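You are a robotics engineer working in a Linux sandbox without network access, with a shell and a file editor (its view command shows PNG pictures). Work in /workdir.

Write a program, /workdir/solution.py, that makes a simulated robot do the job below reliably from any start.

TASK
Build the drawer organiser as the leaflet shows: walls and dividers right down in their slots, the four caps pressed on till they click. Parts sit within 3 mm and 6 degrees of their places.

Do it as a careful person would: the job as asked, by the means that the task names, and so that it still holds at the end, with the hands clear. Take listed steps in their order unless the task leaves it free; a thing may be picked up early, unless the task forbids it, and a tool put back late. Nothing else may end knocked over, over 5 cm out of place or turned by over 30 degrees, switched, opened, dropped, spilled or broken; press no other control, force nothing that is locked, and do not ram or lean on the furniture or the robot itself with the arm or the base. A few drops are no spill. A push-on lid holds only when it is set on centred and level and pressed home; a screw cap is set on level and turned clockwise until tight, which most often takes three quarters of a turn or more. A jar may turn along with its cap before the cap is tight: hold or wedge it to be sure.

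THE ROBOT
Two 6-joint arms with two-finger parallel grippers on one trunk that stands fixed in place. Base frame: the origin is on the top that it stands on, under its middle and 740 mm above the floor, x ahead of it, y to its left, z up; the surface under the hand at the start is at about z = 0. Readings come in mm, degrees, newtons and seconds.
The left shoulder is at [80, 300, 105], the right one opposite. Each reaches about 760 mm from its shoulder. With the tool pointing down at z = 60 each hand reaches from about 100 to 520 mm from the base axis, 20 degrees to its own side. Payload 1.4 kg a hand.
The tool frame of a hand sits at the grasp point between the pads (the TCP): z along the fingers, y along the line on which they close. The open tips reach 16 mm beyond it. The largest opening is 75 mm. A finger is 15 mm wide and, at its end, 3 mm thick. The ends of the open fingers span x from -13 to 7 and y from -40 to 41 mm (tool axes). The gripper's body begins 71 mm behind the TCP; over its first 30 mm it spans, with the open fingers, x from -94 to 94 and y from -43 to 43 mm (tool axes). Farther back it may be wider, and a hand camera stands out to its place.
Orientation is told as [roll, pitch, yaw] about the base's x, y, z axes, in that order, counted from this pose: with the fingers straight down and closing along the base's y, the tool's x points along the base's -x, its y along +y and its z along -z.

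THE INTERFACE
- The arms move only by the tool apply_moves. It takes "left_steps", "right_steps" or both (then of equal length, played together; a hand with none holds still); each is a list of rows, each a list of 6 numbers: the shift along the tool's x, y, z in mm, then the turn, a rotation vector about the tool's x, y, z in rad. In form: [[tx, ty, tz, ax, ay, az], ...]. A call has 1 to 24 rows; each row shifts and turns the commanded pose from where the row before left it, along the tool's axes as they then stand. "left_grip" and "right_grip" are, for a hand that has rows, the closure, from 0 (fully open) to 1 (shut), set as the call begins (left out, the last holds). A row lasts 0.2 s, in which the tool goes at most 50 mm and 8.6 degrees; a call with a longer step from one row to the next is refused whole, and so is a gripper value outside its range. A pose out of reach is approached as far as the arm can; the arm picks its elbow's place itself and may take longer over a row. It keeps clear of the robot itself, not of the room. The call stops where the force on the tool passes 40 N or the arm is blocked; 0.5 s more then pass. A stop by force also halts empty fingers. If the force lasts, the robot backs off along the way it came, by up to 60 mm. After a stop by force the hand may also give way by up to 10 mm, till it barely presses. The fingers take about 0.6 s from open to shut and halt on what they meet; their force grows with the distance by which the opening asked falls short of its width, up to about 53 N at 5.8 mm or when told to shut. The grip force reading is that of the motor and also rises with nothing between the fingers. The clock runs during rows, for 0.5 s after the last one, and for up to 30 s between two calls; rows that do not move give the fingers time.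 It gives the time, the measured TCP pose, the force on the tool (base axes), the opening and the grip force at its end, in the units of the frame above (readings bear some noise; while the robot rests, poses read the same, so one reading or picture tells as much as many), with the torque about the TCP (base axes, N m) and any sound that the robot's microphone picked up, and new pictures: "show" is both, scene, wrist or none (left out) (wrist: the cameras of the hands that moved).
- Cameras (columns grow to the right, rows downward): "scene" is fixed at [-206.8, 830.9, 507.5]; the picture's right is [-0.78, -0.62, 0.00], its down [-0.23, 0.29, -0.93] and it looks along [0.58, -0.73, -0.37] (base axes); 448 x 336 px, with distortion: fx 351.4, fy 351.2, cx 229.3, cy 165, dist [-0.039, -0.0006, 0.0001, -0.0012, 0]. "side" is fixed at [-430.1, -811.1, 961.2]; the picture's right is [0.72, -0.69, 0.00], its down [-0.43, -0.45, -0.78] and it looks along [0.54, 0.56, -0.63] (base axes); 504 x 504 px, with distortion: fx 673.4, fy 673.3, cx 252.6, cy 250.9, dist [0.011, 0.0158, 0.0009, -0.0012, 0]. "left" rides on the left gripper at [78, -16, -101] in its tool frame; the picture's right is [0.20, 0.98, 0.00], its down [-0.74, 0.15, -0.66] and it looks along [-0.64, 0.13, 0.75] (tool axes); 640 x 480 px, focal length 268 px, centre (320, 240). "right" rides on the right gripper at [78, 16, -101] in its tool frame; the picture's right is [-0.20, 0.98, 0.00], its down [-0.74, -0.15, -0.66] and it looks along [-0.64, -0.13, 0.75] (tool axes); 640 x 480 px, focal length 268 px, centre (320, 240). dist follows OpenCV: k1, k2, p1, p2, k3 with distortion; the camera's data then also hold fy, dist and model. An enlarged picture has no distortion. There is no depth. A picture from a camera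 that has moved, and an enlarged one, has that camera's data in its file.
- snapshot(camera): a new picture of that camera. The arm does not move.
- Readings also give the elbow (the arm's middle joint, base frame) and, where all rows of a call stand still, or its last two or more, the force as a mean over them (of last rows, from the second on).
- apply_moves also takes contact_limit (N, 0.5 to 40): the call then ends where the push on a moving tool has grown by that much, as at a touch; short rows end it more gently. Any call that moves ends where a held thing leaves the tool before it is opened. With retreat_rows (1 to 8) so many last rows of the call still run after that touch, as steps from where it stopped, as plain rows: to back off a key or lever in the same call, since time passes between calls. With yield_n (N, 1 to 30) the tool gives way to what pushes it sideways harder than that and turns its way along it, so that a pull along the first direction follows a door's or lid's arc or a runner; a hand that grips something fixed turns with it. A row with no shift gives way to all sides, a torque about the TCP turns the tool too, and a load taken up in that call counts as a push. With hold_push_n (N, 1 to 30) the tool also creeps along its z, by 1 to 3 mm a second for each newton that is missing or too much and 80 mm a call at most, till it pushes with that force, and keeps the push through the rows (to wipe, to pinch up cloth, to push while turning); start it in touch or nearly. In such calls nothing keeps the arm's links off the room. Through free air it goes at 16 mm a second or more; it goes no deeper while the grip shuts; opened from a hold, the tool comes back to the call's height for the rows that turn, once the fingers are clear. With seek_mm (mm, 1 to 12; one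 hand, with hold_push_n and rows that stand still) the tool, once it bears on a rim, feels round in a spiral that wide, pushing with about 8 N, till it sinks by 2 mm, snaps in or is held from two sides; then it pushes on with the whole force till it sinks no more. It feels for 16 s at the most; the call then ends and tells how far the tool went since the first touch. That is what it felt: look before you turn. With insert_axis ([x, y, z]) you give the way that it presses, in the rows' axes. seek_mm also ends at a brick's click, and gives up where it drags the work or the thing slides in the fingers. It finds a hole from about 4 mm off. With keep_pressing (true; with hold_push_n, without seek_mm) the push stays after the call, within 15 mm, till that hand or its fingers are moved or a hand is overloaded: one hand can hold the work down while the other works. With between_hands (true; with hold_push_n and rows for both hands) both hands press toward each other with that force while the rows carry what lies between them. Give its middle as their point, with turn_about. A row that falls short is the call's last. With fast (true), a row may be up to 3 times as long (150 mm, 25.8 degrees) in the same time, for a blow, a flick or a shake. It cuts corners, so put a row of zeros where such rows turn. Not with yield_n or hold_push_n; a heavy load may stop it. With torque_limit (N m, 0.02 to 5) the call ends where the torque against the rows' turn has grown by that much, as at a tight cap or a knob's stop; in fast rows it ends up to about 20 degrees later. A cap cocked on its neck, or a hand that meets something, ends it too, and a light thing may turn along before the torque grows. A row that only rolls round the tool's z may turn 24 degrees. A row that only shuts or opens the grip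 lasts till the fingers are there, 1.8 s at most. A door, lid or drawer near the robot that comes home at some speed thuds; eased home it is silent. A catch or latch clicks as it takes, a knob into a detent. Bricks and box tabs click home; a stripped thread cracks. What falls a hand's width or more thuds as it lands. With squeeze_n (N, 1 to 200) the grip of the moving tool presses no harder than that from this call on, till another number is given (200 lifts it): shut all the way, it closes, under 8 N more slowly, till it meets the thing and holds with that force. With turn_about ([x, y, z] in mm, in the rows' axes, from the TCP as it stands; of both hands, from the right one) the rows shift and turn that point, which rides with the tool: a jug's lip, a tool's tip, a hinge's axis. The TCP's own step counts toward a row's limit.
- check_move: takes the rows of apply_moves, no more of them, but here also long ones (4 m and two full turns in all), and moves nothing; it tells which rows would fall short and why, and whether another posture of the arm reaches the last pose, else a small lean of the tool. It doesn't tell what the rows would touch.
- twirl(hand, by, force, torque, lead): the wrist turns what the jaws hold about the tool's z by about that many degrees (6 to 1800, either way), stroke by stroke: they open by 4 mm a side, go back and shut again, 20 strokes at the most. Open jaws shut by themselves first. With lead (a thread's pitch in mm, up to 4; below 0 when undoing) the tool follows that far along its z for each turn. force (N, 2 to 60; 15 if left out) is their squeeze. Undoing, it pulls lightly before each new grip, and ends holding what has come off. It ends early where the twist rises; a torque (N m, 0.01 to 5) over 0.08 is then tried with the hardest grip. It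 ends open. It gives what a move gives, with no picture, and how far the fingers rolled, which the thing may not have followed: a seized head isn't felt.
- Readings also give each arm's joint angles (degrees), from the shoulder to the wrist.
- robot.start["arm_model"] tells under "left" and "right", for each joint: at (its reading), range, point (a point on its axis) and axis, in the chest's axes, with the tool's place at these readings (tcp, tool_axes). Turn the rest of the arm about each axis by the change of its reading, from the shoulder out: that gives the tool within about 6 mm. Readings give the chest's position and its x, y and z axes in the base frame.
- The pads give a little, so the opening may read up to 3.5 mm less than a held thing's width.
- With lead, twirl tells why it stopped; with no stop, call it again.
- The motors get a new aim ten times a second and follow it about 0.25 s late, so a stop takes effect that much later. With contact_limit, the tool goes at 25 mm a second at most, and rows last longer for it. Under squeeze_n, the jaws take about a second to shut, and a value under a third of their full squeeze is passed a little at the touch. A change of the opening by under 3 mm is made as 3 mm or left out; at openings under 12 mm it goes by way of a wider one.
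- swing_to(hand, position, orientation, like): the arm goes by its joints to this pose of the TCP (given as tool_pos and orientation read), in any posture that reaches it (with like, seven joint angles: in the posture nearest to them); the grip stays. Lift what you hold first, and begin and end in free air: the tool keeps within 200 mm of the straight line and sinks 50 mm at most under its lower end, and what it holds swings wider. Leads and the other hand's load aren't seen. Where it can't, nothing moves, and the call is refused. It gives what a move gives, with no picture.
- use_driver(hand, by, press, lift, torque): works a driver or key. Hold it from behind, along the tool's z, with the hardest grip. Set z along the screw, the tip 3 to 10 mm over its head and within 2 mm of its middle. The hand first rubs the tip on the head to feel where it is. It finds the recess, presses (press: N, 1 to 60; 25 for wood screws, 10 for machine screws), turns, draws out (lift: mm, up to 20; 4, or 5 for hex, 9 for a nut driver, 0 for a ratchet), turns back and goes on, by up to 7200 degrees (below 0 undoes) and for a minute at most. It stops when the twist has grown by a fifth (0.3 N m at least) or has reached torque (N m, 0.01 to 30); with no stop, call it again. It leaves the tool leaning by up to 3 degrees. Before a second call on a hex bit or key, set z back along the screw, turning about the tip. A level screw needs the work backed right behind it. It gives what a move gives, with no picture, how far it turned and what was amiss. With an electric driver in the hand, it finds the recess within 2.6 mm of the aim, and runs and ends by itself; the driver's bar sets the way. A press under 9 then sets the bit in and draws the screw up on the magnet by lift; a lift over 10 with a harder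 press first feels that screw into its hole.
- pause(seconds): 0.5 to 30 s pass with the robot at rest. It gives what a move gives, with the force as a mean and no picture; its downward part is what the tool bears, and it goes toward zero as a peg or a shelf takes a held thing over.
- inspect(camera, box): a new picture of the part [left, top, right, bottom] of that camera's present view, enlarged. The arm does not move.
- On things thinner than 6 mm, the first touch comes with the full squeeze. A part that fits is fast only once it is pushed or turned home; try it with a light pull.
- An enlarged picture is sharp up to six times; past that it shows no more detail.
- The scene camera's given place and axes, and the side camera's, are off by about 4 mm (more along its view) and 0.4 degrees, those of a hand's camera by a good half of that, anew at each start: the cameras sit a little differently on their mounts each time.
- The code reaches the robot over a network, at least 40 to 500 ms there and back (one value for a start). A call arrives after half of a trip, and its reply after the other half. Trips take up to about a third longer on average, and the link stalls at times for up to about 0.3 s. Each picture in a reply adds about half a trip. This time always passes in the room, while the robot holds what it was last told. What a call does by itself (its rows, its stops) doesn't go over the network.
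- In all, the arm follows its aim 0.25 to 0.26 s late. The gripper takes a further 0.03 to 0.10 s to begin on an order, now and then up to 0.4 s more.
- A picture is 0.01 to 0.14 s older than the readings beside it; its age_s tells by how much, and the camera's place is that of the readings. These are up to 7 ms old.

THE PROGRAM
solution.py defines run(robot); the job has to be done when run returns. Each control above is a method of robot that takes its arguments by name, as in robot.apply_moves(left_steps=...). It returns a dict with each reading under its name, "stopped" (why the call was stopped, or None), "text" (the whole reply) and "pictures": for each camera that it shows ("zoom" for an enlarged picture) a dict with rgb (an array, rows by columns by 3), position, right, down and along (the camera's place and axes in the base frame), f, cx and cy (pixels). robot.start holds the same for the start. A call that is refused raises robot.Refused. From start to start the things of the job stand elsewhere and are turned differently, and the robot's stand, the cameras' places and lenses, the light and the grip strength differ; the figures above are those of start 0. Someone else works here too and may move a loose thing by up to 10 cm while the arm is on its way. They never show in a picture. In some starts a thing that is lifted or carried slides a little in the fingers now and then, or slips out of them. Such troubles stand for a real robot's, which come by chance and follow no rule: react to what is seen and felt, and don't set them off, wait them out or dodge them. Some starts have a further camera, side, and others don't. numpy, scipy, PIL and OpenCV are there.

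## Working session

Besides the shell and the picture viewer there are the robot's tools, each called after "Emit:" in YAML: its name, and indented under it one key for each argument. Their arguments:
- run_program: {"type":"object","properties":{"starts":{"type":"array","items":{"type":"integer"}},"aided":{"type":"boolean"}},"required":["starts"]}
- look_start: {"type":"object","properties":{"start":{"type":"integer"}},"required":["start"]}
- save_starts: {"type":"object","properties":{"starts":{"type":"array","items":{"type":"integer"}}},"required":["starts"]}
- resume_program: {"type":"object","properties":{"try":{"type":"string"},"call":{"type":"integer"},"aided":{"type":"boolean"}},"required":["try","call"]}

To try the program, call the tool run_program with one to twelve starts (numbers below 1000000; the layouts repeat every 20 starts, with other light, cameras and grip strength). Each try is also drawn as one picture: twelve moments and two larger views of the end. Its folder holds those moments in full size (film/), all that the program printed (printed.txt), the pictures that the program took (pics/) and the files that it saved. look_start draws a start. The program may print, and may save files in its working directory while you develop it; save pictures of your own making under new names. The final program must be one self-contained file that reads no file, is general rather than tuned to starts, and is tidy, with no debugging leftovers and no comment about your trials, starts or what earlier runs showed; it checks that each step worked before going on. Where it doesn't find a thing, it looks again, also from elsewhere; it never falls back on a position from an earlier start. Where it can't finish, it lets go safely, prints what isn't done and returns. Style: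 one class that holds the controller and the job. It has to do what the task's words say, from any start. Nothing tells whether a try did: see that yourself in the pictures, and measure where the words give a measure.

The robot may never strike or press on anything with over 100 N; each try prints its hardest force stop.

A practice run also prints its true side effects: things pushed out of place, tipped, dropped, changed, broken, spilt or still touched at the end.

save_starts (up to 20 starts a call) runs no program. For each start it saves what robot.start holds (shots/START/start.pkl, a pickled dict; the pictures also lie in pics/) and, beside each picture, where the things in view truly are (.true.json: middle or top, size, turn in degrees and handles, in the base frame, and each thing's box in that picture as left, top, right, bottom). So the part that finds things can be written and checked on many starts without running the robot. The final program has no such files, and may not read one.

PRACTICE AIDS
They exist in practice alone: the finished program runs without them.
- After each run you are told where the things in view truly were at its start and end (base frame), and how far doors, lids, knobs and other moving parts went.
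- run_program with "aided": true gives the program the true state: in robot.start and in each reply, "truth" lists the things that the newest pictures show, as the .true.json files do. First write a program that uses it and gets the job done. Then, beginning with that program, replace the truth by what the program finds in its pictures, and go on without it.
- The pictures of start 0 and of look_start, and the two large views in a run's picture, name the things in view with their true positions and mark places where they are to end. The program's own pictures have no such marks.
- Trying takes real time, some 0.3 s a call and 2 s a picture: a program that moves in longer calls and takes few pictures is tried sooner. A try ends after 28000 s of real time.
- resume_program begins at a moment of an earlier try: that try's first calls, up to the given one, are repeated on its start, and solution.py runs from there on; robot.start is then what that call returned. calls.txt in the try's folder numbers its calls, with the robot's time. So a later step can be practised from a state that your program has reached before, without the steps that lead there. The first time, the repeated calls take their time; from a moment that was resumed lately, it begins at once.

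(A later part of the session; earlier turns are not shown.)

```bash
cd /workdir/dev; cat src/g_look.py src/h_plan.py src/i_insert.py
```

```text
    # -----------------------------------------------------------------------------------------
    # Looking

    def camera(self, hand):
        return self.tool(hand) @ self.mount(hand)

    def view(self, hand, points=None):
        """A picture from this hand, enlarged round the points if they fill little of it."""
        camera = self.camera(hand)
        half = 320
        if points is not None:
            pixels, depth = project(Record(pose=camera, focal=268, centre=np.array([320, 240])), points)
            sharpest = max(56, 19000 / depth.min())
            low, high = np.clip([pixels.min(0), pixels.max(0)], 0, [640, 480])
            half = 4 * int(np.ceil(max(sharpest, *((high - low) / [2, 1.5] + 8)) / 4))
        if half < 260:
            size = np.array([half, half * 3 // 4])
            middle = np.clip(np.int32((low + high) / 2), size, [640, 480] - size)
            box = np.r_[middle - size, middle + size].tolist()
            picture = self.robot.inspect(camera=hand, box=box)["pictures"]["zoom"]
        else:
            picture = self.robot.snapshot(camera=hand)["pictures"][hand]
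        view = make_view(picture, camera, hand, self.arms[hand].opening, self.arms[hand].tint)
        arms = np.vstack([self.body(hand)[:14], self.body(OTHER[hand], True)])
        mask_out(view, arms, np.inf if points is None else depth.max() - 14)
        return view

    def outlooks(self, hand, spots, slants, distances):
        """Random joint angles from which the camera looks at the spots, so many degrees from
        straight down; with each, the way to the camera and how many of the spots are hidden."""
        def spin(axis, low, high):
            return turn(axis, self.random.uniform(low, high, 4000))

        target = spots.mean(0)
        cameras = (shift(*target) @ spin("z", -180, 180) @ spin("y", *slants)
                   @ shift(z=self.random.uniform(*distances, 4000)) @ spin("z", -180, 180)
                   @ DOWN @ spin("x", -32, -12) @ spin("y", -25, 25))
        tools = cameras @ inverse(self.mount(hand))
        joints = self.joints_for(hand, tools)
        keep, spheres = (joint_room(joints) > 8) & (tools[:, 2, 2] < -.35), self.bulk(hand, 0)
        keep[keep] = clearance(self.room(), tools[keep], spheres) > 22
        keep[keep] = clearance(make_room([]), tools[keep], spheres, enough=200) > CLUTTER + 22
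        eyes = cameras[keep, None, :3, 3]
        unseen = hidden(self.room(*self.near(target, 25)), eyes, spots)
        if self.arms[OTHER[hand]].part:
            other = self.body(OTHER[hand])
            unseen |= behind_spheres(self.body(OTHER[hand], True), eyes, spots)
            swept = np.vstack([other, other - [0, 0, 70, 0]])
            crowded = sphere_gaps(swept[::2], tools[keep], spheres[::2]) < 35
            unseen = unseen + 99 * crowded[:, None]
        return joints[keep], eyes[:, 0] - target, unseen.sum(1)

    def go_to_see(self, hand, target, others=(), hurry=1, distance=160):
        """Takes the hand to a clear view of target, from another side than the other views."""
        spots = target + [(0, 0, 14), (9, 9, 0), (9, -9, 0), (-9, 9, 0), (-9, -9, 0)]
        joints, ways, cost = self.outlooks(hand, spots, (10, 55), (distance, distance + 140))
        cost = cost + norm(ways) / 100 + hurry * norm(joints - self.arms[hand].joints) / 120
        for view in others:
            way = view.pose[:3, 3] - target
            cost += 10 * np.maximum(ways @ way / norm(way) / norm(ways) - .6, 0)
        return any(self.travel(hand, joints[index], 0) for index in np.argsort(cost)[:3])

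    def witness(self, hand):
        """Takes the other hand to where it sees the held part across this hand's line of sight."""
        part, tool = self.arms[hand].part, self.tool(hand)
        feet = FEET[part.kind]
        spots = carry(tool @ part.hold, np.vstack([feet, feet + [0, 0, 5], part.shape.middle]))
        joints, ways, cost = self.outlooks(OTHER[hand], spots, (40, 80), (160, 520))
        sight = self.camera(hand)[:3, 3] - spots.mean(0)
        cost = (cost + norm(ways) / 200 + 6 * (ways @ sight / norm(sight) / norm(ways)) ** 2
                - 1.5 * np.abs(ways @ tool[:3, 1]) / norm(ways))
        say("witness", np.sort(cost)[:1], ways[np.argsort(cost)[:1]])
        return any(cost[index] < 50 and self.travel(OTHER[hand], joints[index], 0)
                   for index in np.argsort(cost)[:3])

    def near(self, point, distance):
        return [part for part in self.parts if part.state == "loose"
                and norm(middle_of(part.shape, part.pose) - point) < distance]

    def look_at(self, target, radius, earlier=(), count=3):
        """Close views of a ball round target from several sides."""
        views = []
        for hand in sorted(SIDE, key=lambda hand: -target[1] * SIDE[hand]) * 2:
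            while (len(views) < count and not self.arms[hand].part
                   and self.go_to_see(hand, target, [*earlier, *views], 1, 130 + radius)):
                views.append(self.view(hand, target + radius * COMPASS))
        return views

    def blockers(self, part=None):
        """The (shape, pose) pairs that can hide a part."""
        return [(self.assembly, self.bottom()), *self.racks,
                *((other.shape, other.pose) for other in self.parts
                  if other.state == "loose" and other is not part)]

    def follow_bottom(self, hand, just_seen=False):
        """Calibrates by a new view from this hand, looking wider and wider for a bottom that was
        moved; returns the view, or None."""
        before, view = self.doubt.copy(), self.view(hand)
        for distance, degrees in ((0, 0) if just_seen else (1, .4), (5, 2), (20, 6), (50, 15)):
            self.unsettle(distance, degrees)
            start = self.state[-3:].copy()  # dev
            if self.calibrate([view]):
                say("plate", hand, distance, self.state[-3:] - start)
                shot(self, [view], [(self.assembly, self.bottom())] + self.in_hands(), "plate")
                return view
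            self.doubt = before.copy()
        say("NO PLATE", hand)
        shot(self, [view], [(self.assembly, self.bottom())] + self.in_hands(), "noplate")
        return None

    def over_bottom(self, point):
        return (np.abs(carry(inverse(self.bottom()), point[None])[0, :2]) < [150, 115]).all()

    # -----------------------------------------------------------------------------------------
    # Finding things

    def get_bearings(self):
        """Finds the bottom, and from views of it each arm's errors and each camera's tint."""
        self.fixtures, found = [(UNSEEN, EYE)], False
        for hand, arm in self.arms.items():
            tints, views = [], []
            for index in range(20):
                if len(views) == 11:
                    break
                if found and index >= len(CALIBRATION_POSES):
                    target = self.bottom()[:3, 3] + self.random.uniform(-1, 1, 3) * [60, 60, 0]
                    arrived = self.go_to_see(hand, target, views[-1:], -2 * (index % 2))
                else:
                    joints = CALIBRATION_POSES[index % len(CALIBRATION_POSES)]
                    arrived = self.travel(hand, joints * MIRROR[hand], 0)
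                if not arrived:
                    continue
                view = self.view(hand)
                tints.append(table_colours(view))
                rough = None if found else self.spot_bottom(view)
                if rough is not None:
                    self.place_bottom(hand, rough)
                if (found or rough is not None) and self.calibrate([view]):
                    found = True
                    views.append(view)
            if len(views) < 4:
                raise RuntimeError("the bottom was not found")
            arm.tint = np.median(np.vstack(tints[:len(CALIBRATION_POSES)]), 0)

    def look_round(self, jitter=0):
        return [self.view(hand) for hand, joints in product(SIDE, OVERVIEW_POSES)
                if not self.arms[hand].part
                and self.travel(hand, joints * MIRROR[hand] + self.random.uniform(-1, 1, 6) * jitter, 0)]

    def find_racks(self, views):
        """Finds the racks with their panels, and the leaflet; returns whether the racks are sure."""
        pieces, fits = [(SHAPES["bottom"], self.bottom())], {}
        for index in (1, 0, 1, 0):
            if index not in fits:
                fit = find_rack(views, *RACKS[index], make_room(pieces), self.random)
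                say("rack", float(fit.quality), fit.pose[:3, 3])
                if fit.quality > .45:
                    fits[index] = fit
                    pieces.append((block_shape([(-120, -110, 0), (120, 110, 60)]), fit.pose))
        if len(fits) < 2:
            return False
        for index, (rack, load) in enumerate(RACKS):
            self.racks.append((rack, fits[index].pose))
            self.parts += [make_part(kind, fits[index].pose @ T) for kind, T in load]
        leaflet = find_leaflet(views, self.random)
        self.fixtures = [] if leaflet is None else [(STAND, leaflet)]
        return True

    def in_rack(self, part):
        """Whether the part is a panel that stands between a rack's holders."""
        return part.state == "loose" and any(
            kind == part.kind and (np.abs((inverse(T @ slot) @ part.pose)[:3, 3]) < [40, 8, 5]).all()
            for (_, T), (_, load) in zip(self.racks, RACKS) for kind, slot in load)

    def follow_racks(self, views):
        """Finds a rack anew that has been moved, and with it what lies on it."""
        for index, (rack, T) in enumerate(self.racks):
            low, high = rack.solids[0]
            middle, half = (low + high) / 2, (high - low) / 2
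            riders = [part for part in self.parts if part.state == "loose"
                      and (np.abs(middle_of(part.shape, inverse(T) @ part.pose) - middle) < half)[:2].all()]
            slots = [(SHAPES[kind], slot) for kind, slot in RACKS[index][1]
                     if any(apart(part.shape, part.pose, T @ slot @ ALIKE[kind]).min() < 12
                            for part in riders if part.kind == kind)]
            shape = joined([(rack, EYE), *slots])
            still = locate(views, shape, T, doubts(3, 3, 1.5, .3, .3, 1))
            if still.count > 300 and still.quality < .4:
                fit = locate(views, shape, T, doubts(20, 20, .5, .1, .1, 6))
                say("rack again", float(still.quality), float(fit.quality), fit.count, fit.pose[:3, 3] - T[:3, 3])
                if fit.quality > max(.45, still.quality + .2):
                    self.racks[index] = rack, fit.pose
                    for part in riders:
                        part.pose = fit.pose @ inverse(T) @ part.pose
            else: say("rack still", float(still.quality), still.count)

    def examine(self, part, T, quick=False):
        """The best fit of a part near the pose T, from up to three rounds of views, or None."""
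        kind, shape, earlier, best = part.kind, part.shape, [], None
        for _ in range(3):
            views = self.look_at(middle_of(shape, T), shape.radius + 20, earlier)
            if not views:
                break
            if part.failures:
                self.follow_racks(views)
            others = self.blockers(part)
            fit = (find_small(views, kind, middle_of(shape, T), others, self.random) if kind in SMALL
                   else find_panel(views, kind, [T], others, self.random))
            fit.sure = fit.quality > (.68 if kind in SMALL else .55) and fit.margin > 20
            say("examine", kind, middle_of(shape, fit.pose), "q", float(fit.quality), "mg", float(fit.margin), "col", float(fit.colour), "tilt", float(np.degrees(np.arccos(fit.pose[2, 2]))))
            shot(self, views, [(shape, fit.pose)], "examine", T, others)
            if fit.colour < .5:
                break
            if best is None or (fit.sure, fit.quality) > (best.sure, best.quality):
                best, T = fit, fit.pose
            if fit.sure or quick:
                break
            earlier = views
        return best if best and best.quality > (.3 if kind == "cap" else .45) else None

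    def find_lost(self, kind, views):
        """Finds the lost parts of this kind in views of the whole table."""
        shape, lost, doubtful = SHAPES[kind], self.all_of(kind, "lost"), []

        def claimed(T, gap):
            known = self.all_of(kind, "loose", "placed")
            room = make_room([(shape, self.whereabouts(part)) for part in known])
            return gaps_at(room, middle_of(shape, T[None]))[0] < gap

        def add(fit):
            if lost and not claimed(fit.pose, 2):
                part = lost.pop(0)
                part.state, part.pose, part.sure = "loose", fit.pose, fit.sure

        for part in lost:
            part.sought = True
        if kind in SMALL:
            guesses = [shift(*spot - shape.middle) for spot in find_spots(views, kind, self.room())]
        else:
            seats = [self.bottom() @ place @ shift(z=z)
                     for _, place in self.open_places([kind]) for z in (0, 30)]
            fit = find_panel(views, kind, [lost[0].pose, *seats], self.blockers(), self.random)
            say("panel", kind, middle_of(shape, fit.pose), float(fit.quality), float(fit.colour))
            shot(self, views, [(shape, fit.pose)], "panel", lost[0].pose, self.blockers())
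            guesses = [fit.pose]
        for T in guesses:
            if lost and not claimed(T, 9 if kind in SMALL else 0):
                fit = self.examine(lost[0], T, kind == "cap")
                if fit and (fit.sure or kind == "cap" and fit.colour > .7):
                    add(fit)
                elif fit:
                    doubtful.append(fit)
        for fit in sorted(doubtful, key=lambda fit: -fit.quality):
            add(fit)

    def all_of(self, kind, *states):
        return [part for part in self.parts if part.kind == kind and part.state in states]

    def whereabouts(self, part):
        for hand, arm in self.arms.items():
            if arm.part is part:
                return self.tool(hand) @ part.hold
        return self.bottom() @ part.place if part.state == "placed" else part.pose

    def survey(self):
        """Finds the racks, the leaflet, the posts and the caps."""
        for jitter in (0, 6, 10):
            views = self.look_round(jitter)
            if self.find_racks(views):
                break
        else:
            raise RuntimeError("the racks were not found")
        for kind in SMALL:
            self.parts += [make_part(kind, self.bottom(), "lost") for _ in PLACES[kind]]
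            self.find_lost(kind, views)

    def sight(self, hand, part):
        """Corrects a part's pose from the hand that is about to grip it; returns whether it shows."""
        shape, T = part.shape, self.whereabouts(part)
        views, others = [self.view(hand, carry(T, shape.points))], self.blockers(part)
        if part.state == "held":
< truncated lines 282-296 >
...rrects the held part's pose in the hand, allowing for it having slid between the pads;
        returns whether that pose is sure."""
        part, hands = self.arms[hand].part, [hand, OTHER[hand]][:1 + witnessed]
        views = [self.view(each, carry(self.whereabouts(part), part.shape.points)) for each in hands]
        if witnessed and self.over_bottom(self.whereabouts(part)[:3, 3]):
            self.calibrate(views[1:])
        views[0] = of_held(views[0])
        views[0].pose, tool, others = self.camera(hand), self.tool(hand), self.blockers()
        T, small = tool @ part.hold, part.kind in SMALL
        if witnessed:
            spread = doubts(1, .7, 1, .6, 2 if small else .5, .6, tool)
        else:
            spread = doubts(.6, .6, .5, .6, 2 if small else .4, .6, tool) / (1 + 2 * part.checked)
        fit = firm = refine(views, part.shape, T, spread, others, (10, 8, 6, 4, 3, 2, 2))
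        for scale in (1, 3.5):
            spread = doubts(4 * scale, .4, 4 * scale, .3, 6 * scale, .3, tool)
            slid = locate(views, part.shape, fit.pose, spread, others)
            if (slid.quality > fit.quality + (.03 if witnessed else .08)
                    and apart(part.shape, slid.pose, fit.pose) > 1
                    and gaps_at(make_room([(part.shape, slid.pose)]), carry(tool, PAD)).min() < 2):
                fit = slid
            if fit.quality > .6:
                break
        say("hold", len(views), float(firm.quality), float(slid.quality), fit.count, "mv", float(apart(part.shape, slid.pose, firm.pose)), "SLID" * int(fit is not firm), deg(untwist(inverse(tool) @ fit.pose @ inverse(part.hold), part.hold[:3, 3])))
        shot(self, views, [(part.shape, fit.pose)], "hold", T, others)
        if fit.quality > .45:
            part.hold, part.checked = inverse(tool) @ fit.pose, True
        return fit.quality > .45 and (witnessed or fit is firm)

    def check_seat(self, part, views):
        """The fit of a placed part, which may stand too high in its slot."""
        seat = self.bottom() @ part.place
        others = [(SHAPES["bottom"], self.bottom())] + [
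            (other.shape, self.whereabouts(other)) for other in self.parts
            if other is not part and other.state != "lost"]
        pitch = 3 if part.kind in SMALL else .4
        firm = refine(views, part.shape, seat, doubts(.7, .7, 1, 1, pitch, .4, seat), others, (4, 3, 2, 2))
        high = locate(views, part.shape, shift(z=4) @ seat, doubts(1, 1, 6, 1, pitch + 2, .5, seat), others)
        fit = high if high.quality > firm.quality + .12 else firm
        fit.heights = (carry(inverse(seat) @ fit.pose, FEET[part.kind]) - FEET[part.kind])[:, 2]
        say("seat", part.kind, float(firm.quality), float(high.quality), fit.count, fit.heights)
        return fit

    # -----------------------------------------------------------------------------------------
    # Planning the grips

    def leeway(self, hand, tools):
        """By how many degrees the joints keep within their ranges at these tool poses."""
        offsets = self.state[self.arms[hand].slots][OFFSET]
        return joint_room(solve_joints(hand, inverse(self.foot(hand)) @ tools) - offsets)

    def effort(self, hand, kind, poses, grasps, room, rise, care=1.0):
        """What each grasp costs with the part in each pose, from which it is to rise that far.
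        Grasps without room to come, grip and go cost infinitely much."""
        tools = (poses[:, None] @ grasps).reshape(-1, 4, 4)
        width = np.tile(widths(kind, grasps), len(poses))
        index = np.flatnonzero(tools[:, 2, 2] < .1)
        tools, width = tools[index], width[index]
        leeway, gap = np.full((2, len(index)), 40.0)
        for step in (EYE, shift(z=rise), pose(position=STAND_OFF * way_out(tools))):
            keep = leeway > 6 * care
            leeway[keep] = np.minimum(leeway[keep], self.leeway(hand, (step @ tools)[keep]))
        for size, (back, spare) in product(np.unique(width), ((0, 0), (0, 10), (10, 10), (22, 10), (38, 10))):
            keep = (leeway > 6 * care) & (gap > 1.8 * care) & (width == size)
            away = pose(position=back * way_out(tools[keep])) @ tools[keep]
            spheres = hand_spheres(hand, size + spare)
            gap[keep] = np.minimum(gap[keep], clearance(room, away, spheres, enough=12))
        tilt = np.degrees(np.arccos(np.clip(-tools[:, 2, 2], -1, 1)))
        cost = np.full(len(poses) * len(grasps), np.inf)
        cost[index] = np.where((leeway > 6 * care) & (gap > 1.8 * care),
                               (tilt / 45) ** 2 + 6 / np.maximum(leeway, 1) + 3 / np.maximum(gap, .5), np.inf)
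        return cost.reshape(len(poses), len(grasps))

    def seat_effort(self, hand, kind, place, grasps, room, care=1.0):
        """The same for putting the part in, each way round that it fits."""
        seats = self.bottom() @ place @ ALIKE[kind] @ shift(z=4 * (kind == "cap"))
        return 1.5 * self.effort(hand, kind, seats, grasps, room, MOUTHS[kind][0] + 14, care)

    def resting_poses(self, kind, room, count=70):
        """Poses in which the part can stand free on the table or on the bare bottom."""
        draw = self.random.uniform
        poses = np.vstack([shift(draw(170, 560, 600), draw(-330, 330, 600)),
                           self.bottom() @ shift(draw(-95, 95, 60), draw(-60, 60, 60), 12)])
        poses = self.random.permutation(poses @ turn("z", draw(-180, 180, len(poses))))
        ends = FEET[kind][:, 0]
        space = np.array([(x, 0, 28, 25) for x in np.linspace(ends[0], ends[-1], 7)])
        return poses[clearance(room, poses, space, False) > 2][:count] @ shift(z=-FEET[kind][0, 2])

    def plan(self, part, place, care=1.0):
        """The cheapest way to get a part to its place: a hand, its grasp, and that hand's next move."""
        kind, room, grasps = part.kind, self.room(part), GRASPS[part.kind]
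        holder = [hand for hand, arm in self.arms.items() if arm.part is part]
        if holder:
            starts, care = [(holder[0], inverse(part.hold)[None], np.zeros(1))], .3
        else:
            starts = []
            for hand in SIDE:
                cost = self.effort(hand, kind, part.pose[None], grasps.poses, room, STAND_OFF, care)[0]
                cost += grasps.cost + self.random.uniform(0, 2, len(cost)) * part.failures
                if np.isfinite(cost).any():
                    starts.append((hand, grasps.poses[np.isfinite(cost)], cost[np.isfinite(cost)]))
        plans = [Record(cost=np.inf, move=None)]

        def offer(move, hand, holds, costs, goals):
            goal, hold = np.unravel_index(costs.argmin(), costs.shape)
            plans.append(Record(cost=costs[goal, hold], move=move, hand=hand, grasp=holds[hold],
                                goal=goals[goal]))

        def cheapest():
            return min(plans, key=lambda plan: plan.cost)

        for hand, holds, costs in starts:
            offer("put", hand, holds, costs + self.seat_effort(hand, kind, place, holds, room, care)
                  + 3 * part.failures * bool(holder), place @ ALIKE[kind])
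        if not starts or cheapest().cost < SET_DOWN + (2 if holder else 5):
            return cheapest()
        remain = {hand: grasps.cost + self.seat_effort(hand, kind, place, grasps.poses, room).min(0)
                  for hand in SIDE}
        rests = self.resting_poses(kind, room)
        if kind in SMALL and len(rests):
            at_rest = {hand: self.effort(hand, kind, rests, grasps.poses, room, STAND_OFF) for hand in SIDE}
            onward = SET_DOWN + np.min([(at_rest[hand] + np.minimum(remain[hand], DETOUR)).min(1)
                                        for hand in SIDE], 0)[:, None]
            for hand, holds, costs in starts:
                offer("set down", hand, holds,
                      costs + self.effort(hand, kind, rests, holds, room, 25, care) + onward, rests)
            remain = {hand: np.minimum(remain[hand], grasps.cost + (at_rest[hand] + onward).min(0))
                      for hand in SIDE}
        if cheapest().cost > HANDOVER + (3 if holder else 6):
            plans += [self.plan_handover(kind, *start, remain[OTHER[start[0]]], room) for start in starts]
        if not np.isfinite(cheapest().cost) and np.isfinite(list(remain.values())).any():
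            # No one handover will do: pass it over for a good grip, to be passed back.
            remain = np.where(grasps.cost < 1, DETOUR + grasps.cost, np.inf)
            plans += [self.plan_handover(kind, *start, remain, room) for start in starts]
        return cheapest()

    def plan_handover(self, kind, giver, holds, costs, remain, room):
        """The cheapest way to pass the part to the other hand, for each grasp of which remain is left."""
        taker, grasps, best = OTHER[giver], GRASPS[kind].poses, Record(cost=np.inf, move=None)
        first, second = (index.ravel() for index in np.meshgrid(
            np.argsort(costs)[:24], np.flatnonzero(np.isfinite(remain))))
        across = inverse(holds[first]) @ grasps[second]
        gap = np.where(across[:, 2, 2] < .75, 15.0, 0)
        for size, other in set(zip(widths(kind, holds[first]), widths(kind, grasps[second]))):
            pairs = (widths(kind, holds[first]) == size) & (widths(kind, grasps[second]) == other)
            for back, (gives, takes) in [(0, (0, 0)), *product((0, 8, 20), ((0, 1), (1, 0)))]:
                keep = pairs & (gap > 2.5)
                moved = shift(z=back * gives) @ across[keep] @ shift(z=-back * takes)
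                gap[keep] = np.minimum(gap[keep], sphere_gaps(hand_spheres(giver, size + 12 * gives), moved,
                                                              hand_spheres(taker, other + 12 * takes)))
        pair_cost = np.where(gap > 2.5, HANDOVER + costs[first] + remain[second] + 10 / np.maximum(gap, 1),
                             np.inf)
        pairs = np.flatnonzero(np.isfinite(pair_cost))
        if not len(pairs):
            return best
        tools = pose(Rotation.random(9000, random_state=self.random).as_matrix(),
                     self.random.uniform((240, -130, 120), (470, 130, 260), (9000, 3)))
        tools, ease = self.in_the_air(giver, tools, room)
        for pair in pairs[np.argsort(pair_cost[pairs] + self.random.uniform(0, 1, len(pairs)))[:60]]:
            if pair_cost[pair] < best.cost:
                takers, cost = self.in_the_air(taker, tools @ across[pair], room, ease)
                part = carry(takers @ inverse(grasps[second[pair]]), SHAPES[kind].points[::4])
                cost = np.where(part[..., 2].min(1) > CLUTTER + 20, cost + pair_cost[pair], np.inf)
                if len(cost) and cost.min() < best.cost:
                    best = Record(cost=cost.min(), move="hand over", hand=giver, grasp=holds[first[pair]],
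                                  goal=takers[cost.argmin()] @ inverse(grasps[second[pair]]),
                                  next_grasp=grasps[second[pair]])
        return best

    def in_the_air(self, hand, tools, room, cost=0):
        """Those tool poses that suit a handover, and cost with theirs added."""
        back = tools @ shift(z=-STAND_OFF)
        leeway = np.minimum(self.leeway(hand, tools), self.leeway(hand, back))
        keep, spheres = leeway > 8, hand_spheres(hand, 40)
        keep[keep] = clearance(make_room([]), tools[keep], spheres, enough=200) > CLUTTER + 15
        keep[keep] = clearance(room, back[keep], spheres) > 20
        return tools[keep], (cost + 12 / np.maximum(leeway, 1) + tools[:, 2, 3] / 500)[keep]

    # -----------------------------------------------------------------------------------------
    # Putting a held part in its place

    def feet(self, hand, place):
        """How far the held part's feet are from their seats, in the place's axes."""
        part = self.arms[hand].part
        now = inverse(self.bottom() @ place) @ self.tool(hand) @ part.hold
        return carry(now, FEET[part.kind]) - FEET[part.kind]

    def enter(self, hand, place, height, aside):
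        """Tries once to get past the mouth at this height; walls lean in with one edge first."""
        part = self.arms[hand].part
        mouth = self.bottom() @ place @ shift(*aside, height)
        feet, back = carry(part.hold, FEET[part.kind]), inverse(part.hold)
        leaning = "wall" in part.kind and height == MOUTHS[part.kind][0]
        if leaning:
            def at(side, degrees, ahead, z):
                return (mouth @ shift(0, side * (3 + ahead), z) @ turn("x", -side * degrees)
                        @ shift(y=-3 * side) @ back)

            side = max((1, -1), key=lambda side: joint_room(self.joints_for(hand, at(side, LEAN, 0, 0))))
            over = at(side, LEAN, -2.5, 4)
            stages = [(at(side, LEAN, -2.5, -5), 0, 4), (at(side, LEAN, 3, -6), 0, 4),
                      (at(side, 0, 3, -7), 0, 5), (at(side, 0, 0, -12), 0, 3)]
        else:
            over = shift(z=3.5) @ mouth @ back
            stages = [(shift(z=-2) @ mouth @ back, 0, 3), (shift(z=-10) @ mouth @ back, 0, 3)]
        if not self.line(hand, shift(z=1) @ over, pace=6):
            return False
        self.settle(hand, over, feet, 1 if leaning else .6)
        say("over", self.feet(hand, place))
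        self.press(hand, stages, feet.mean(0))
        say("in", self.robot.n, self.feet(hand, place))
        return self.feet(hand, place)[:, 2].max() < height - (3.8 if part.kind in SMALL else 6.5)

    def lower(self, hand, place, goal):
        """Lowers the part in its slot step by step; returns whether it got down to this height."""
        part = self.arms[hand].part
        seat, point = self.bottom() @ place, carry(part.hold, FEET[part.kind]).mean(0)
        lowest, stuck = np.inf, 0
        while stuck < 2:
            feet = self.feet(hand, place)
            say("lower", self.robot.n, feet, stuck)
            if feet[:, 2].max() < goal + 3.5:
                return True
            if np.abs(feet[:, :2]).max() > 6 or np.ptp(feet[:, 2]) > 7:
                return False
            height = feet[:, 2].mean()
            stuck, lowest = (0, height) if height < lowest - 4.5 else (stuck + 1, lowest)
            step = seat @ shift(z=max(height - 11, goal or -4))
            if not self.press(hand, [(step @ inverse(part.hold), 0, 4)], point):
                return False
        return False

    def insert(self, hand, place, attempt):
        """Takes the held part through each mouth down to its seat; returns whether it is there."""
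        mouths = MOUTHS[self.arms[hand].part.kind]
        for height, below in zip(mouths, (*mouths[1:], None)):
            for aside in np.roll(DITHER, -3 * attempt, 0)[:3 if height < mouths[0] else 2]:
                if self.enter(hand, place, height, aside):
                    break
            else:
                return False
            if not self.lower(hand, place, below + 6 if below else 0):
                return False
        return True
```

```bash
cd /workdir/dev; sed -n 1,290p src/j_job.py
```

```text
    # -----------------------------------------------------------------------------------------
    # Gripping and letting go

    def holding(self, hand):
        """Whether the hand still has its part; one that it has lost is marked so."""
        arm, part = self.arms[hand], self.arms[hand].part
        if part and abs(arm.opening + .9 - widths(part.kind, inverse(part.hold))) > 2.5:
            say("LOST", part.kind, float(arm.opening), middle_of(part.shape, self.whereabouts(part)))
            part.pose, part.state, part.sought = self.whereabouts(part), "lost", False
            arm.part, self.shaken = None, True
            self.line(hand, shift(z=STAND_OFF) @ self.tool(hand), pace=7)
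        return arm.part is not None

    def free_opening(self, hand, tools, width, most, room):
        """The opening, up to most over this width, that leaves the fingers space on both sides."""
        return width + max(range(11, most + 1, 3), key=lambda spare: spare / 100 + min(
            spare / 2, clearance(room, tools, hand_spheres(hand, width + spare), False).min()))

    def grip(self, hand, part, grasp):
        """Closes the hand on a loose part, or on one in the other hand; returns whether it has it."""
        arm, width, loose = self.arms[hand], widths(part.kind, grasp), part.state == "loose"
        expected = self.whereabouts(part)
        goal = expected @ grasp
        way = way_out(goal) if loose else -goal[:3, 2]
        back = pose(position=np.outer((0, 10, 22, STAND_OFF), way)) @ goal
        opening = self.free_opening(hand, back, width, 20 if loose else 11, self.room(part))
        if not self.travel(hand, self.joints_for(hand, back[-1]), opening):
            return False
        if not loose and not self.holding(OTHER[hand]):
            return False
        if not self.sight(hand, part) and not part.failures:
            part.sure = False
            return False
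        if apart(part.shape, part.pose, expected) > 7:
            return False
        goal, tip = part.pose @ grasp, np.array([[0, 0, 12]])
        if self.line(hand, shift(*way * 16) @ goal, pace=10):
            self.settle(hand, shift(*way * 16) @ goal, tip, 2, 3)
            if self.line(hand, goal, pace=6):
                self.settle(hand, goal, tip, 1, .8)
                say("grip miss", self.miss(hand, goal, tip))
                self.send(hand, still=6, opening=0)
        say("width", float(arm.opening))
        hold = inverse(self.tool(hand)) @ part.pose
        if abs(arm.opening + .9 - width) > 1:
            self.let_go(hand, part, hold)
            part.sure = False
            return False
        arm.part, part.state, part.hold, part.checked = part, "held", squared(hold, part.shape), False
        return True

    def retreat(self, hand, part, hold, ways):
        """Tool poses along the first of these ways that the arm can follow freely, up to where
        the fingers can shut clear of the part."""
        tool, room, options = self.tool(hand), self.room(part), []
        own = make_room([(part.shape, tool @ hold)])
        ajar = hand_spheres(hand, widths(part.kind, inverse(hold)) + 11)
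        for way in ways:
            steps = pose(position=np.outer(np.arange(0, 100, 6), way)) @ tool
            steps = steps[:7 + clearance(own, steps[6:], hand_spheres(hand, 0), False, 10).argmax()]
            ease = min(3, self.leeway(hand, steps).min() - 2, clearance(room, steps[2:], ajar).min(),
                       clearance(own, steps[2:], ajar).min())
            options.append((ease - len(options) / 10, steps))
        return max(options, key=lambda option: option[0])[1]

    def let_go(self, hand, part, hold):
        """Takes the strain off the joints, opens and draws back until the part is left behind.
        Unless the other hand has it, the fingers then shut to feel that it hasn't come along."""
        arm, passed = self.arms[hand], self.arms[OTHER[hand]].part is part
        self.send_joints(hand, [arm.joints])
        arm.part, tool = None, self.tool(hand)
        fan = tool @ turn("y", (0, 25, -25, 50, -50, 70, -70)) @ inverse(tool)
        steps = self.retreat(hand, part, hold, [-tool[:3, 2]] if passed else fan[:, :3, :3] @ way_out(tool))
        opening = self.free_opening(hand, steps, widths(part.kind, inverse(hold)),
                                    11 if passed else 32, self.room(part))
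        self.send(hand, still=3, opening=opening)
        for further in (0, 2, 4):
            self.line(hand, shift(*further * (steps[1] - steps[0])[:3, 3]) @ steps[-1], pace=7, still=1)
            if passed or self.send(hand, still=4, opening=0) and arm.opening < 3:
                return
            say("CAME ALONG", float(arm.opening))
            self.shaken = True
            self.send(hand, still=4, opening=opening)

    def pick_up(self, hand, part, grasp):
        if not self.grip(hand, part, grasp):
            return False
        points, rise = carry(part.pose, part.shape.points), STAND_OFF
        if self.over_bottom(points.mean(0)) and part.kind != "post":
            rise = max(rise, CLUTTER - points[:, 2].min())
        self.line(hand, shift(z=rise) @ self.tool(hand), pace=7, still=1)
        return True

    def bring(self, hand, T, spare=0):
        """Carries the held part to this pose, or up to spare higher; returns whether it got there."""
        goal = T @ inverse(self.arms[hand].part.hold)
        goal = shift(z=spare * (self.leeway(hand, shift(z=spare) @ goal) > 3)) @ goal
        arrived = self.travel(hand, self.joints_for(hand, goal))
        return self.holding(hand) and arrived

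    def set_down(self, hand, T):
        """Stands the held part free, to be gripped anew."""
        part = self.arms[hand].part
        if not (self.bring(hand, shift(z=20) @ T, 10) and self.check_hold(hand, self.witness(hand))):
            return False
        goal, feet = T @ inverse(part.hold), carry(part.hold, FEET[part.kind])
        if clearance(self.room(), goal[None], hand_spheres(hand, 36))[0] < 0:
            return False
        if not self.line(hand, shift(z=4) @ goal, pace=6):
            return False
        self.settle(hand, shift(z=3) @ goal, np.vstack([feet, feet + 60 * part.hold[:3, 2]]), 1.5, 1.5)
        self.press(hand, [(shift(z=-3) @ goal, 0, 5)], feet.mean(0))
        if not self.holding(hand):
            return False
        part.pose = shift(*self.miss(hand, goal, feet).mean(0) * [1, 1, 0]) @ T
        part.state, part.sure = "loose", True
        self.let_go(hand, part, part.hold)
        return True

    def lay_down(self, hand):
        """Lays the held part on a free spot of the table, however it then comes to rest."""
        part, draw, spheres = self.arms[hand].part, self.random.uniform, self.bulk(hand, 50)
        tools = (shift(draw(200, 500, 6000), draw(-400, 400, 6000)) @ turn("z", draw(-180, 180, 6000))
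                 @ turn("y", draw(-60, 40, 6000)) @ turn("x", draw(-60, 60, 6000)) @ DOWN)
        tools = shift(z=1 - clearance(make_room([]), tools, spheres, enough=200)) @ tools
        tools = tools[np.minimum(self.leeway(hand, tools), self.leeway(hand, shift(z=40) @ tools)) > 6]
        cost = (middle_of(part.shape, tools @ part.hold)[:, 2]
                - clearance(self.room(built=True), tools, spheres, False, 60))
        for goal in tools[np.argsort(cost)[:8]]:
            if self.holding(hand) and self.travel(hand, self.joints_for(hand, shift(z=40) @ goal)):
                self.line(hand, goal, pace=6)
                break
        if self.holding(hand):
            part.pose, part.state, part.sure, part.failures = self.whereabouts(part), "loose", False, 1
            self.let_go(hand, part, part.hold)

    def hand_over(self, giver, T, grasp):
        part, taker = self.arms[giver].part, OTHER[giver]
        before = part.hold
        if not self.bring(giver, T):
            return False
        if not self.check_hold(giver, False):
            self.check_hold(giver, self.witness(giver))
        if not self.holding(giver) or apart(part.shape, part.hold, before) > 3:
            return False
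        if not self.grip(taker, part, grasp):
            return False
        self.let_go(giver, part, before)
        self.rest(giver)
        return True

    def take_aim(self, hand, careful):
        """Sees where the bottom and the held part are; returns whether both are sure."""
        if not careful and self.follow_bottom(hand) and self.check_hold(hand, False):
            return True
        witnessed = self.witness(hand)
        seen = witnessed and self.follow_bottom(OTHER[hand])
        seen = self.follow_bottom(hand, seen) or seen
        return bool(seen) and self.holding(hand) and self.check_hold(hand, witnessed)

    def put(self, hand, place):
        """Puts the held part into its place and lets go; returns whether it went in."""
        part, snaps = self.arms[hand].part, self.snaps
        above = place @ shift(z=MOUTHS[part.kind][0] + 12)
        for attempt in range(3):
            expected = self.bottom() @ above @ inverse(part.hold)
            if not self.bring(hand, self.bottom() @ above, 4 if part.kind in SMALL else 12):
                return False
            if not self.take_aim(hand, attempt or part.failures or part.kind in SMALL):
                return False
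            if apart(part.shape, self.bottom() @ above, expected @ part.hold) > 10:
                return False
            if self.insert(hand, place, attempt + 3 * part.failures) and self.holding(hand):
                self.let_go(hand, part, part.hold)
                self.note_placed(part, place)
                part.clicked = self.snaps > snaps
                return True
            self.shaken = True
            if not self.holding(hand):
                return False
            rise = above[2, 3] - place[2, 3] - self.feet(hand, place)[:, 2].min()
            self.send_joints(hand, [self.arms[hand].joints])
            self.line(hand, shift(z=rise) @ self.tool(hand), pace=4)
            if not self.holding(hand):
                return False
        return False

    def note_placed(self, part, place):
        """Adds a part to the assembly or, with no place, takes it out."""
        part.state, part.place = "loose" if place is None else "placed", place
        self.assembly = joined([(SHAPES["bottom"], EYE)] + [(other.shape, other.place) for other in self.parts
                                                            if other.state == "placed"])
        self.unsettle(.5, .2)

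    # -----------------------------------------------------------------------------------------
    # Working with shut fingertips

    def hover_over(self, top, way=np.zeros(3), room=None):
        """Takes a hand's shut fingertips over the point top, so that they can come down there and go
        on by way through the room. Returns the hand, its pose at top and the lowest point, or None."""
        draw = self.random.uniform
        turns = (turn("z", draw(-180, 180, 4000)) @ turn("y", draw(-60, 35, 4000))
                 @ turn("x", draw(-30, 30, 4000)) @ DOWN)
        tips = np.array([(x, y, 16) for x in (-6, 4.5) for y in (-2.5, 2.5)])
        shares = np.exp(-carry(turns, tips - tips.mean(0))[..., 2] / .6)
        shares /= shares.sum(1, keepdims=True)
        points = shares @ tips
        vague = (shares * norm(tips - points[:, None])).sum(1)
        tools, choices = shift(*top) @ turns @ pose(position=-points), []
        for hand in SIDE:
            keep = np.all([self.leeway(hand, shift(*step) @ tools) > 6
                           for step in (way, way * 0, (0, 0, 18))], 0)
            for share in np.linspace(0, 1, 1 + int(norm(way) / 10)):
                onward = shift(*share * way + [0, 0, 5]) @ tools[keep]
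                keep[keep] = clearance(room if share else self.room(), onward, hand_spheres(hand, 0)) > 2
            for index in np.flatnonzero(keep)[:250]:
                levers = jacobian(self.frames(hand, self.joints_for(hand, tools[index])), top)[2] / RAD / 1000
                give = 30 * np.abs(levers / STIFFNESS)
                choices.append((give.max() + .3 * norm(give) + .5 * vague[index], hand, index))
        for _, hand, index in sorted(choices)[:3]:
            if self.travel(hand, self.joints_for(hand, shift(z=16) @ tools[index]), 0):
                say("tip", hand, float(_), float(vague[index]))
                return hand, tools[index], points[index]
        return None

    def push_home(self, part, spot, forces):
        """Presses on a spot of a placed part, harder and harder until it clicks."""
        before, snaps = self.bottom(), self.snaps
        part.pushes += 1
        reach = self.hover_over(carry(before @ part.place, spot[None])[0])
        if reach is None:
            return
        hand, goal, point = reach
        self.follow_bottom(hand)
        goal = self.bottom() @ inverse(before) @ goal
        if self.line(hand, shift(z=4) @ goal, pace=5):
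            self.settle(hand, shift(z=4) @ goal, point[None], 1, 2)
            self.press(hand, [(goal, 3, 3)], point)
            for force in forces:
                if self.snaps > snaps or not self.press(hand, [(goal, force, 4 if force < 30 else 1)], point):
                    break
                say("push", hand, force, self.miss(hand, goal, point[None]), np.array(self.reply[hand + "_force"]))
            self.press(hand, [(goal, 0, 4)], point)
        self.line(hand, shift(z=25) @ goal, pace=6)
        part.clicked |= self.snaps > snaps

    def press_cap(self, cap):
        self.push_home(cap, np.r_[2 * DITHER[cap.pushes], 10], (18, 27, 36, 44))

    def free_ways(self, shape, T, room, longest):
        """Random ways along which a thing can slide without meeting anything."""
        draw, spheres = self.random.uniform, dots(shape)
        ways = (turn("z", draw(0, 360, 900)) @ shift(15 * (longest / 15) ** draw(0, 1, 900)))[:, :3, 3]
        least = min(clearance(room, shift(z=3) @ T[None], spheres, False)[0] - 1, 2)
        for share in np.linspace(1, 0, int(longest / 12), endpoint=False):
            poses = pose(position=share * ways + [0, 0, 3]) @ T
            ways = ways[clearance(room, poses, spheres, False, 3) > least]
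        return ways[:70]

    def slide(self, shape, T, way, room):
        """Pushes a thing along from behind; returns the way that it seems to have gone, or None if
        no hand could get at it."""
        middle, ahead = middle_of(shape, T), way / norm(way)
        middle[2] = min(middle[2], carry(T, shape.points)[:, 2].min() + 8)
        behind = middle - np.outer(np.arange(220), ahead)
        gaps = gaps_at(make_room([(shape, T)]), behind)
        touch, start = (behind[np.flatnonzero(gaps < gap).max(initial=0)] for gap in (3, 13))
        reach = self.hover_over(start - [0, 0, 3], touch - start + way, room)
        if reach is None:
            return None
        hand, goal, point = reach[0], shift(z=3) @ reach[1], reach[2][None]
        length, asked, gone = norm(touch - start + way), 0, 0
        if self.line(hand, goal, pace=5):
            self.settle(hand, goal, point, 2, 1)
            # The harder the thing resists, the farther the fingers trail their command.
            while gone < length - 3 and asked - gone < 14 + shape.radius / 7:
                asked += min(18, length - gone)
                if not self.line(hand, shift(*asked * ahead) @ goal, pace=4):
                    break
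                gone = self.miss(hand, goal, point)[0] @ ahead
        say("NUDGE", shape.radius, way, float(length), float(asked), float(gone))
        self.line(hand, shift(*-6 * ahead + [0, 0, STAND_OFF]) @ self.tool(hand), pace=6)
        return ahead * max(norm(way) - length + gone, 0)

    def grip_costs(self, part, poses, room):
        """What each grasp costs each hand with the part in each of these poses."""
        grasps = GRASPS[part.kind]
        return grasps.cost + np.array([self.effort(hand, part.kind, poses, grasps.poses, room, STAND_OFF)
                                       for hand in SIDE])
```

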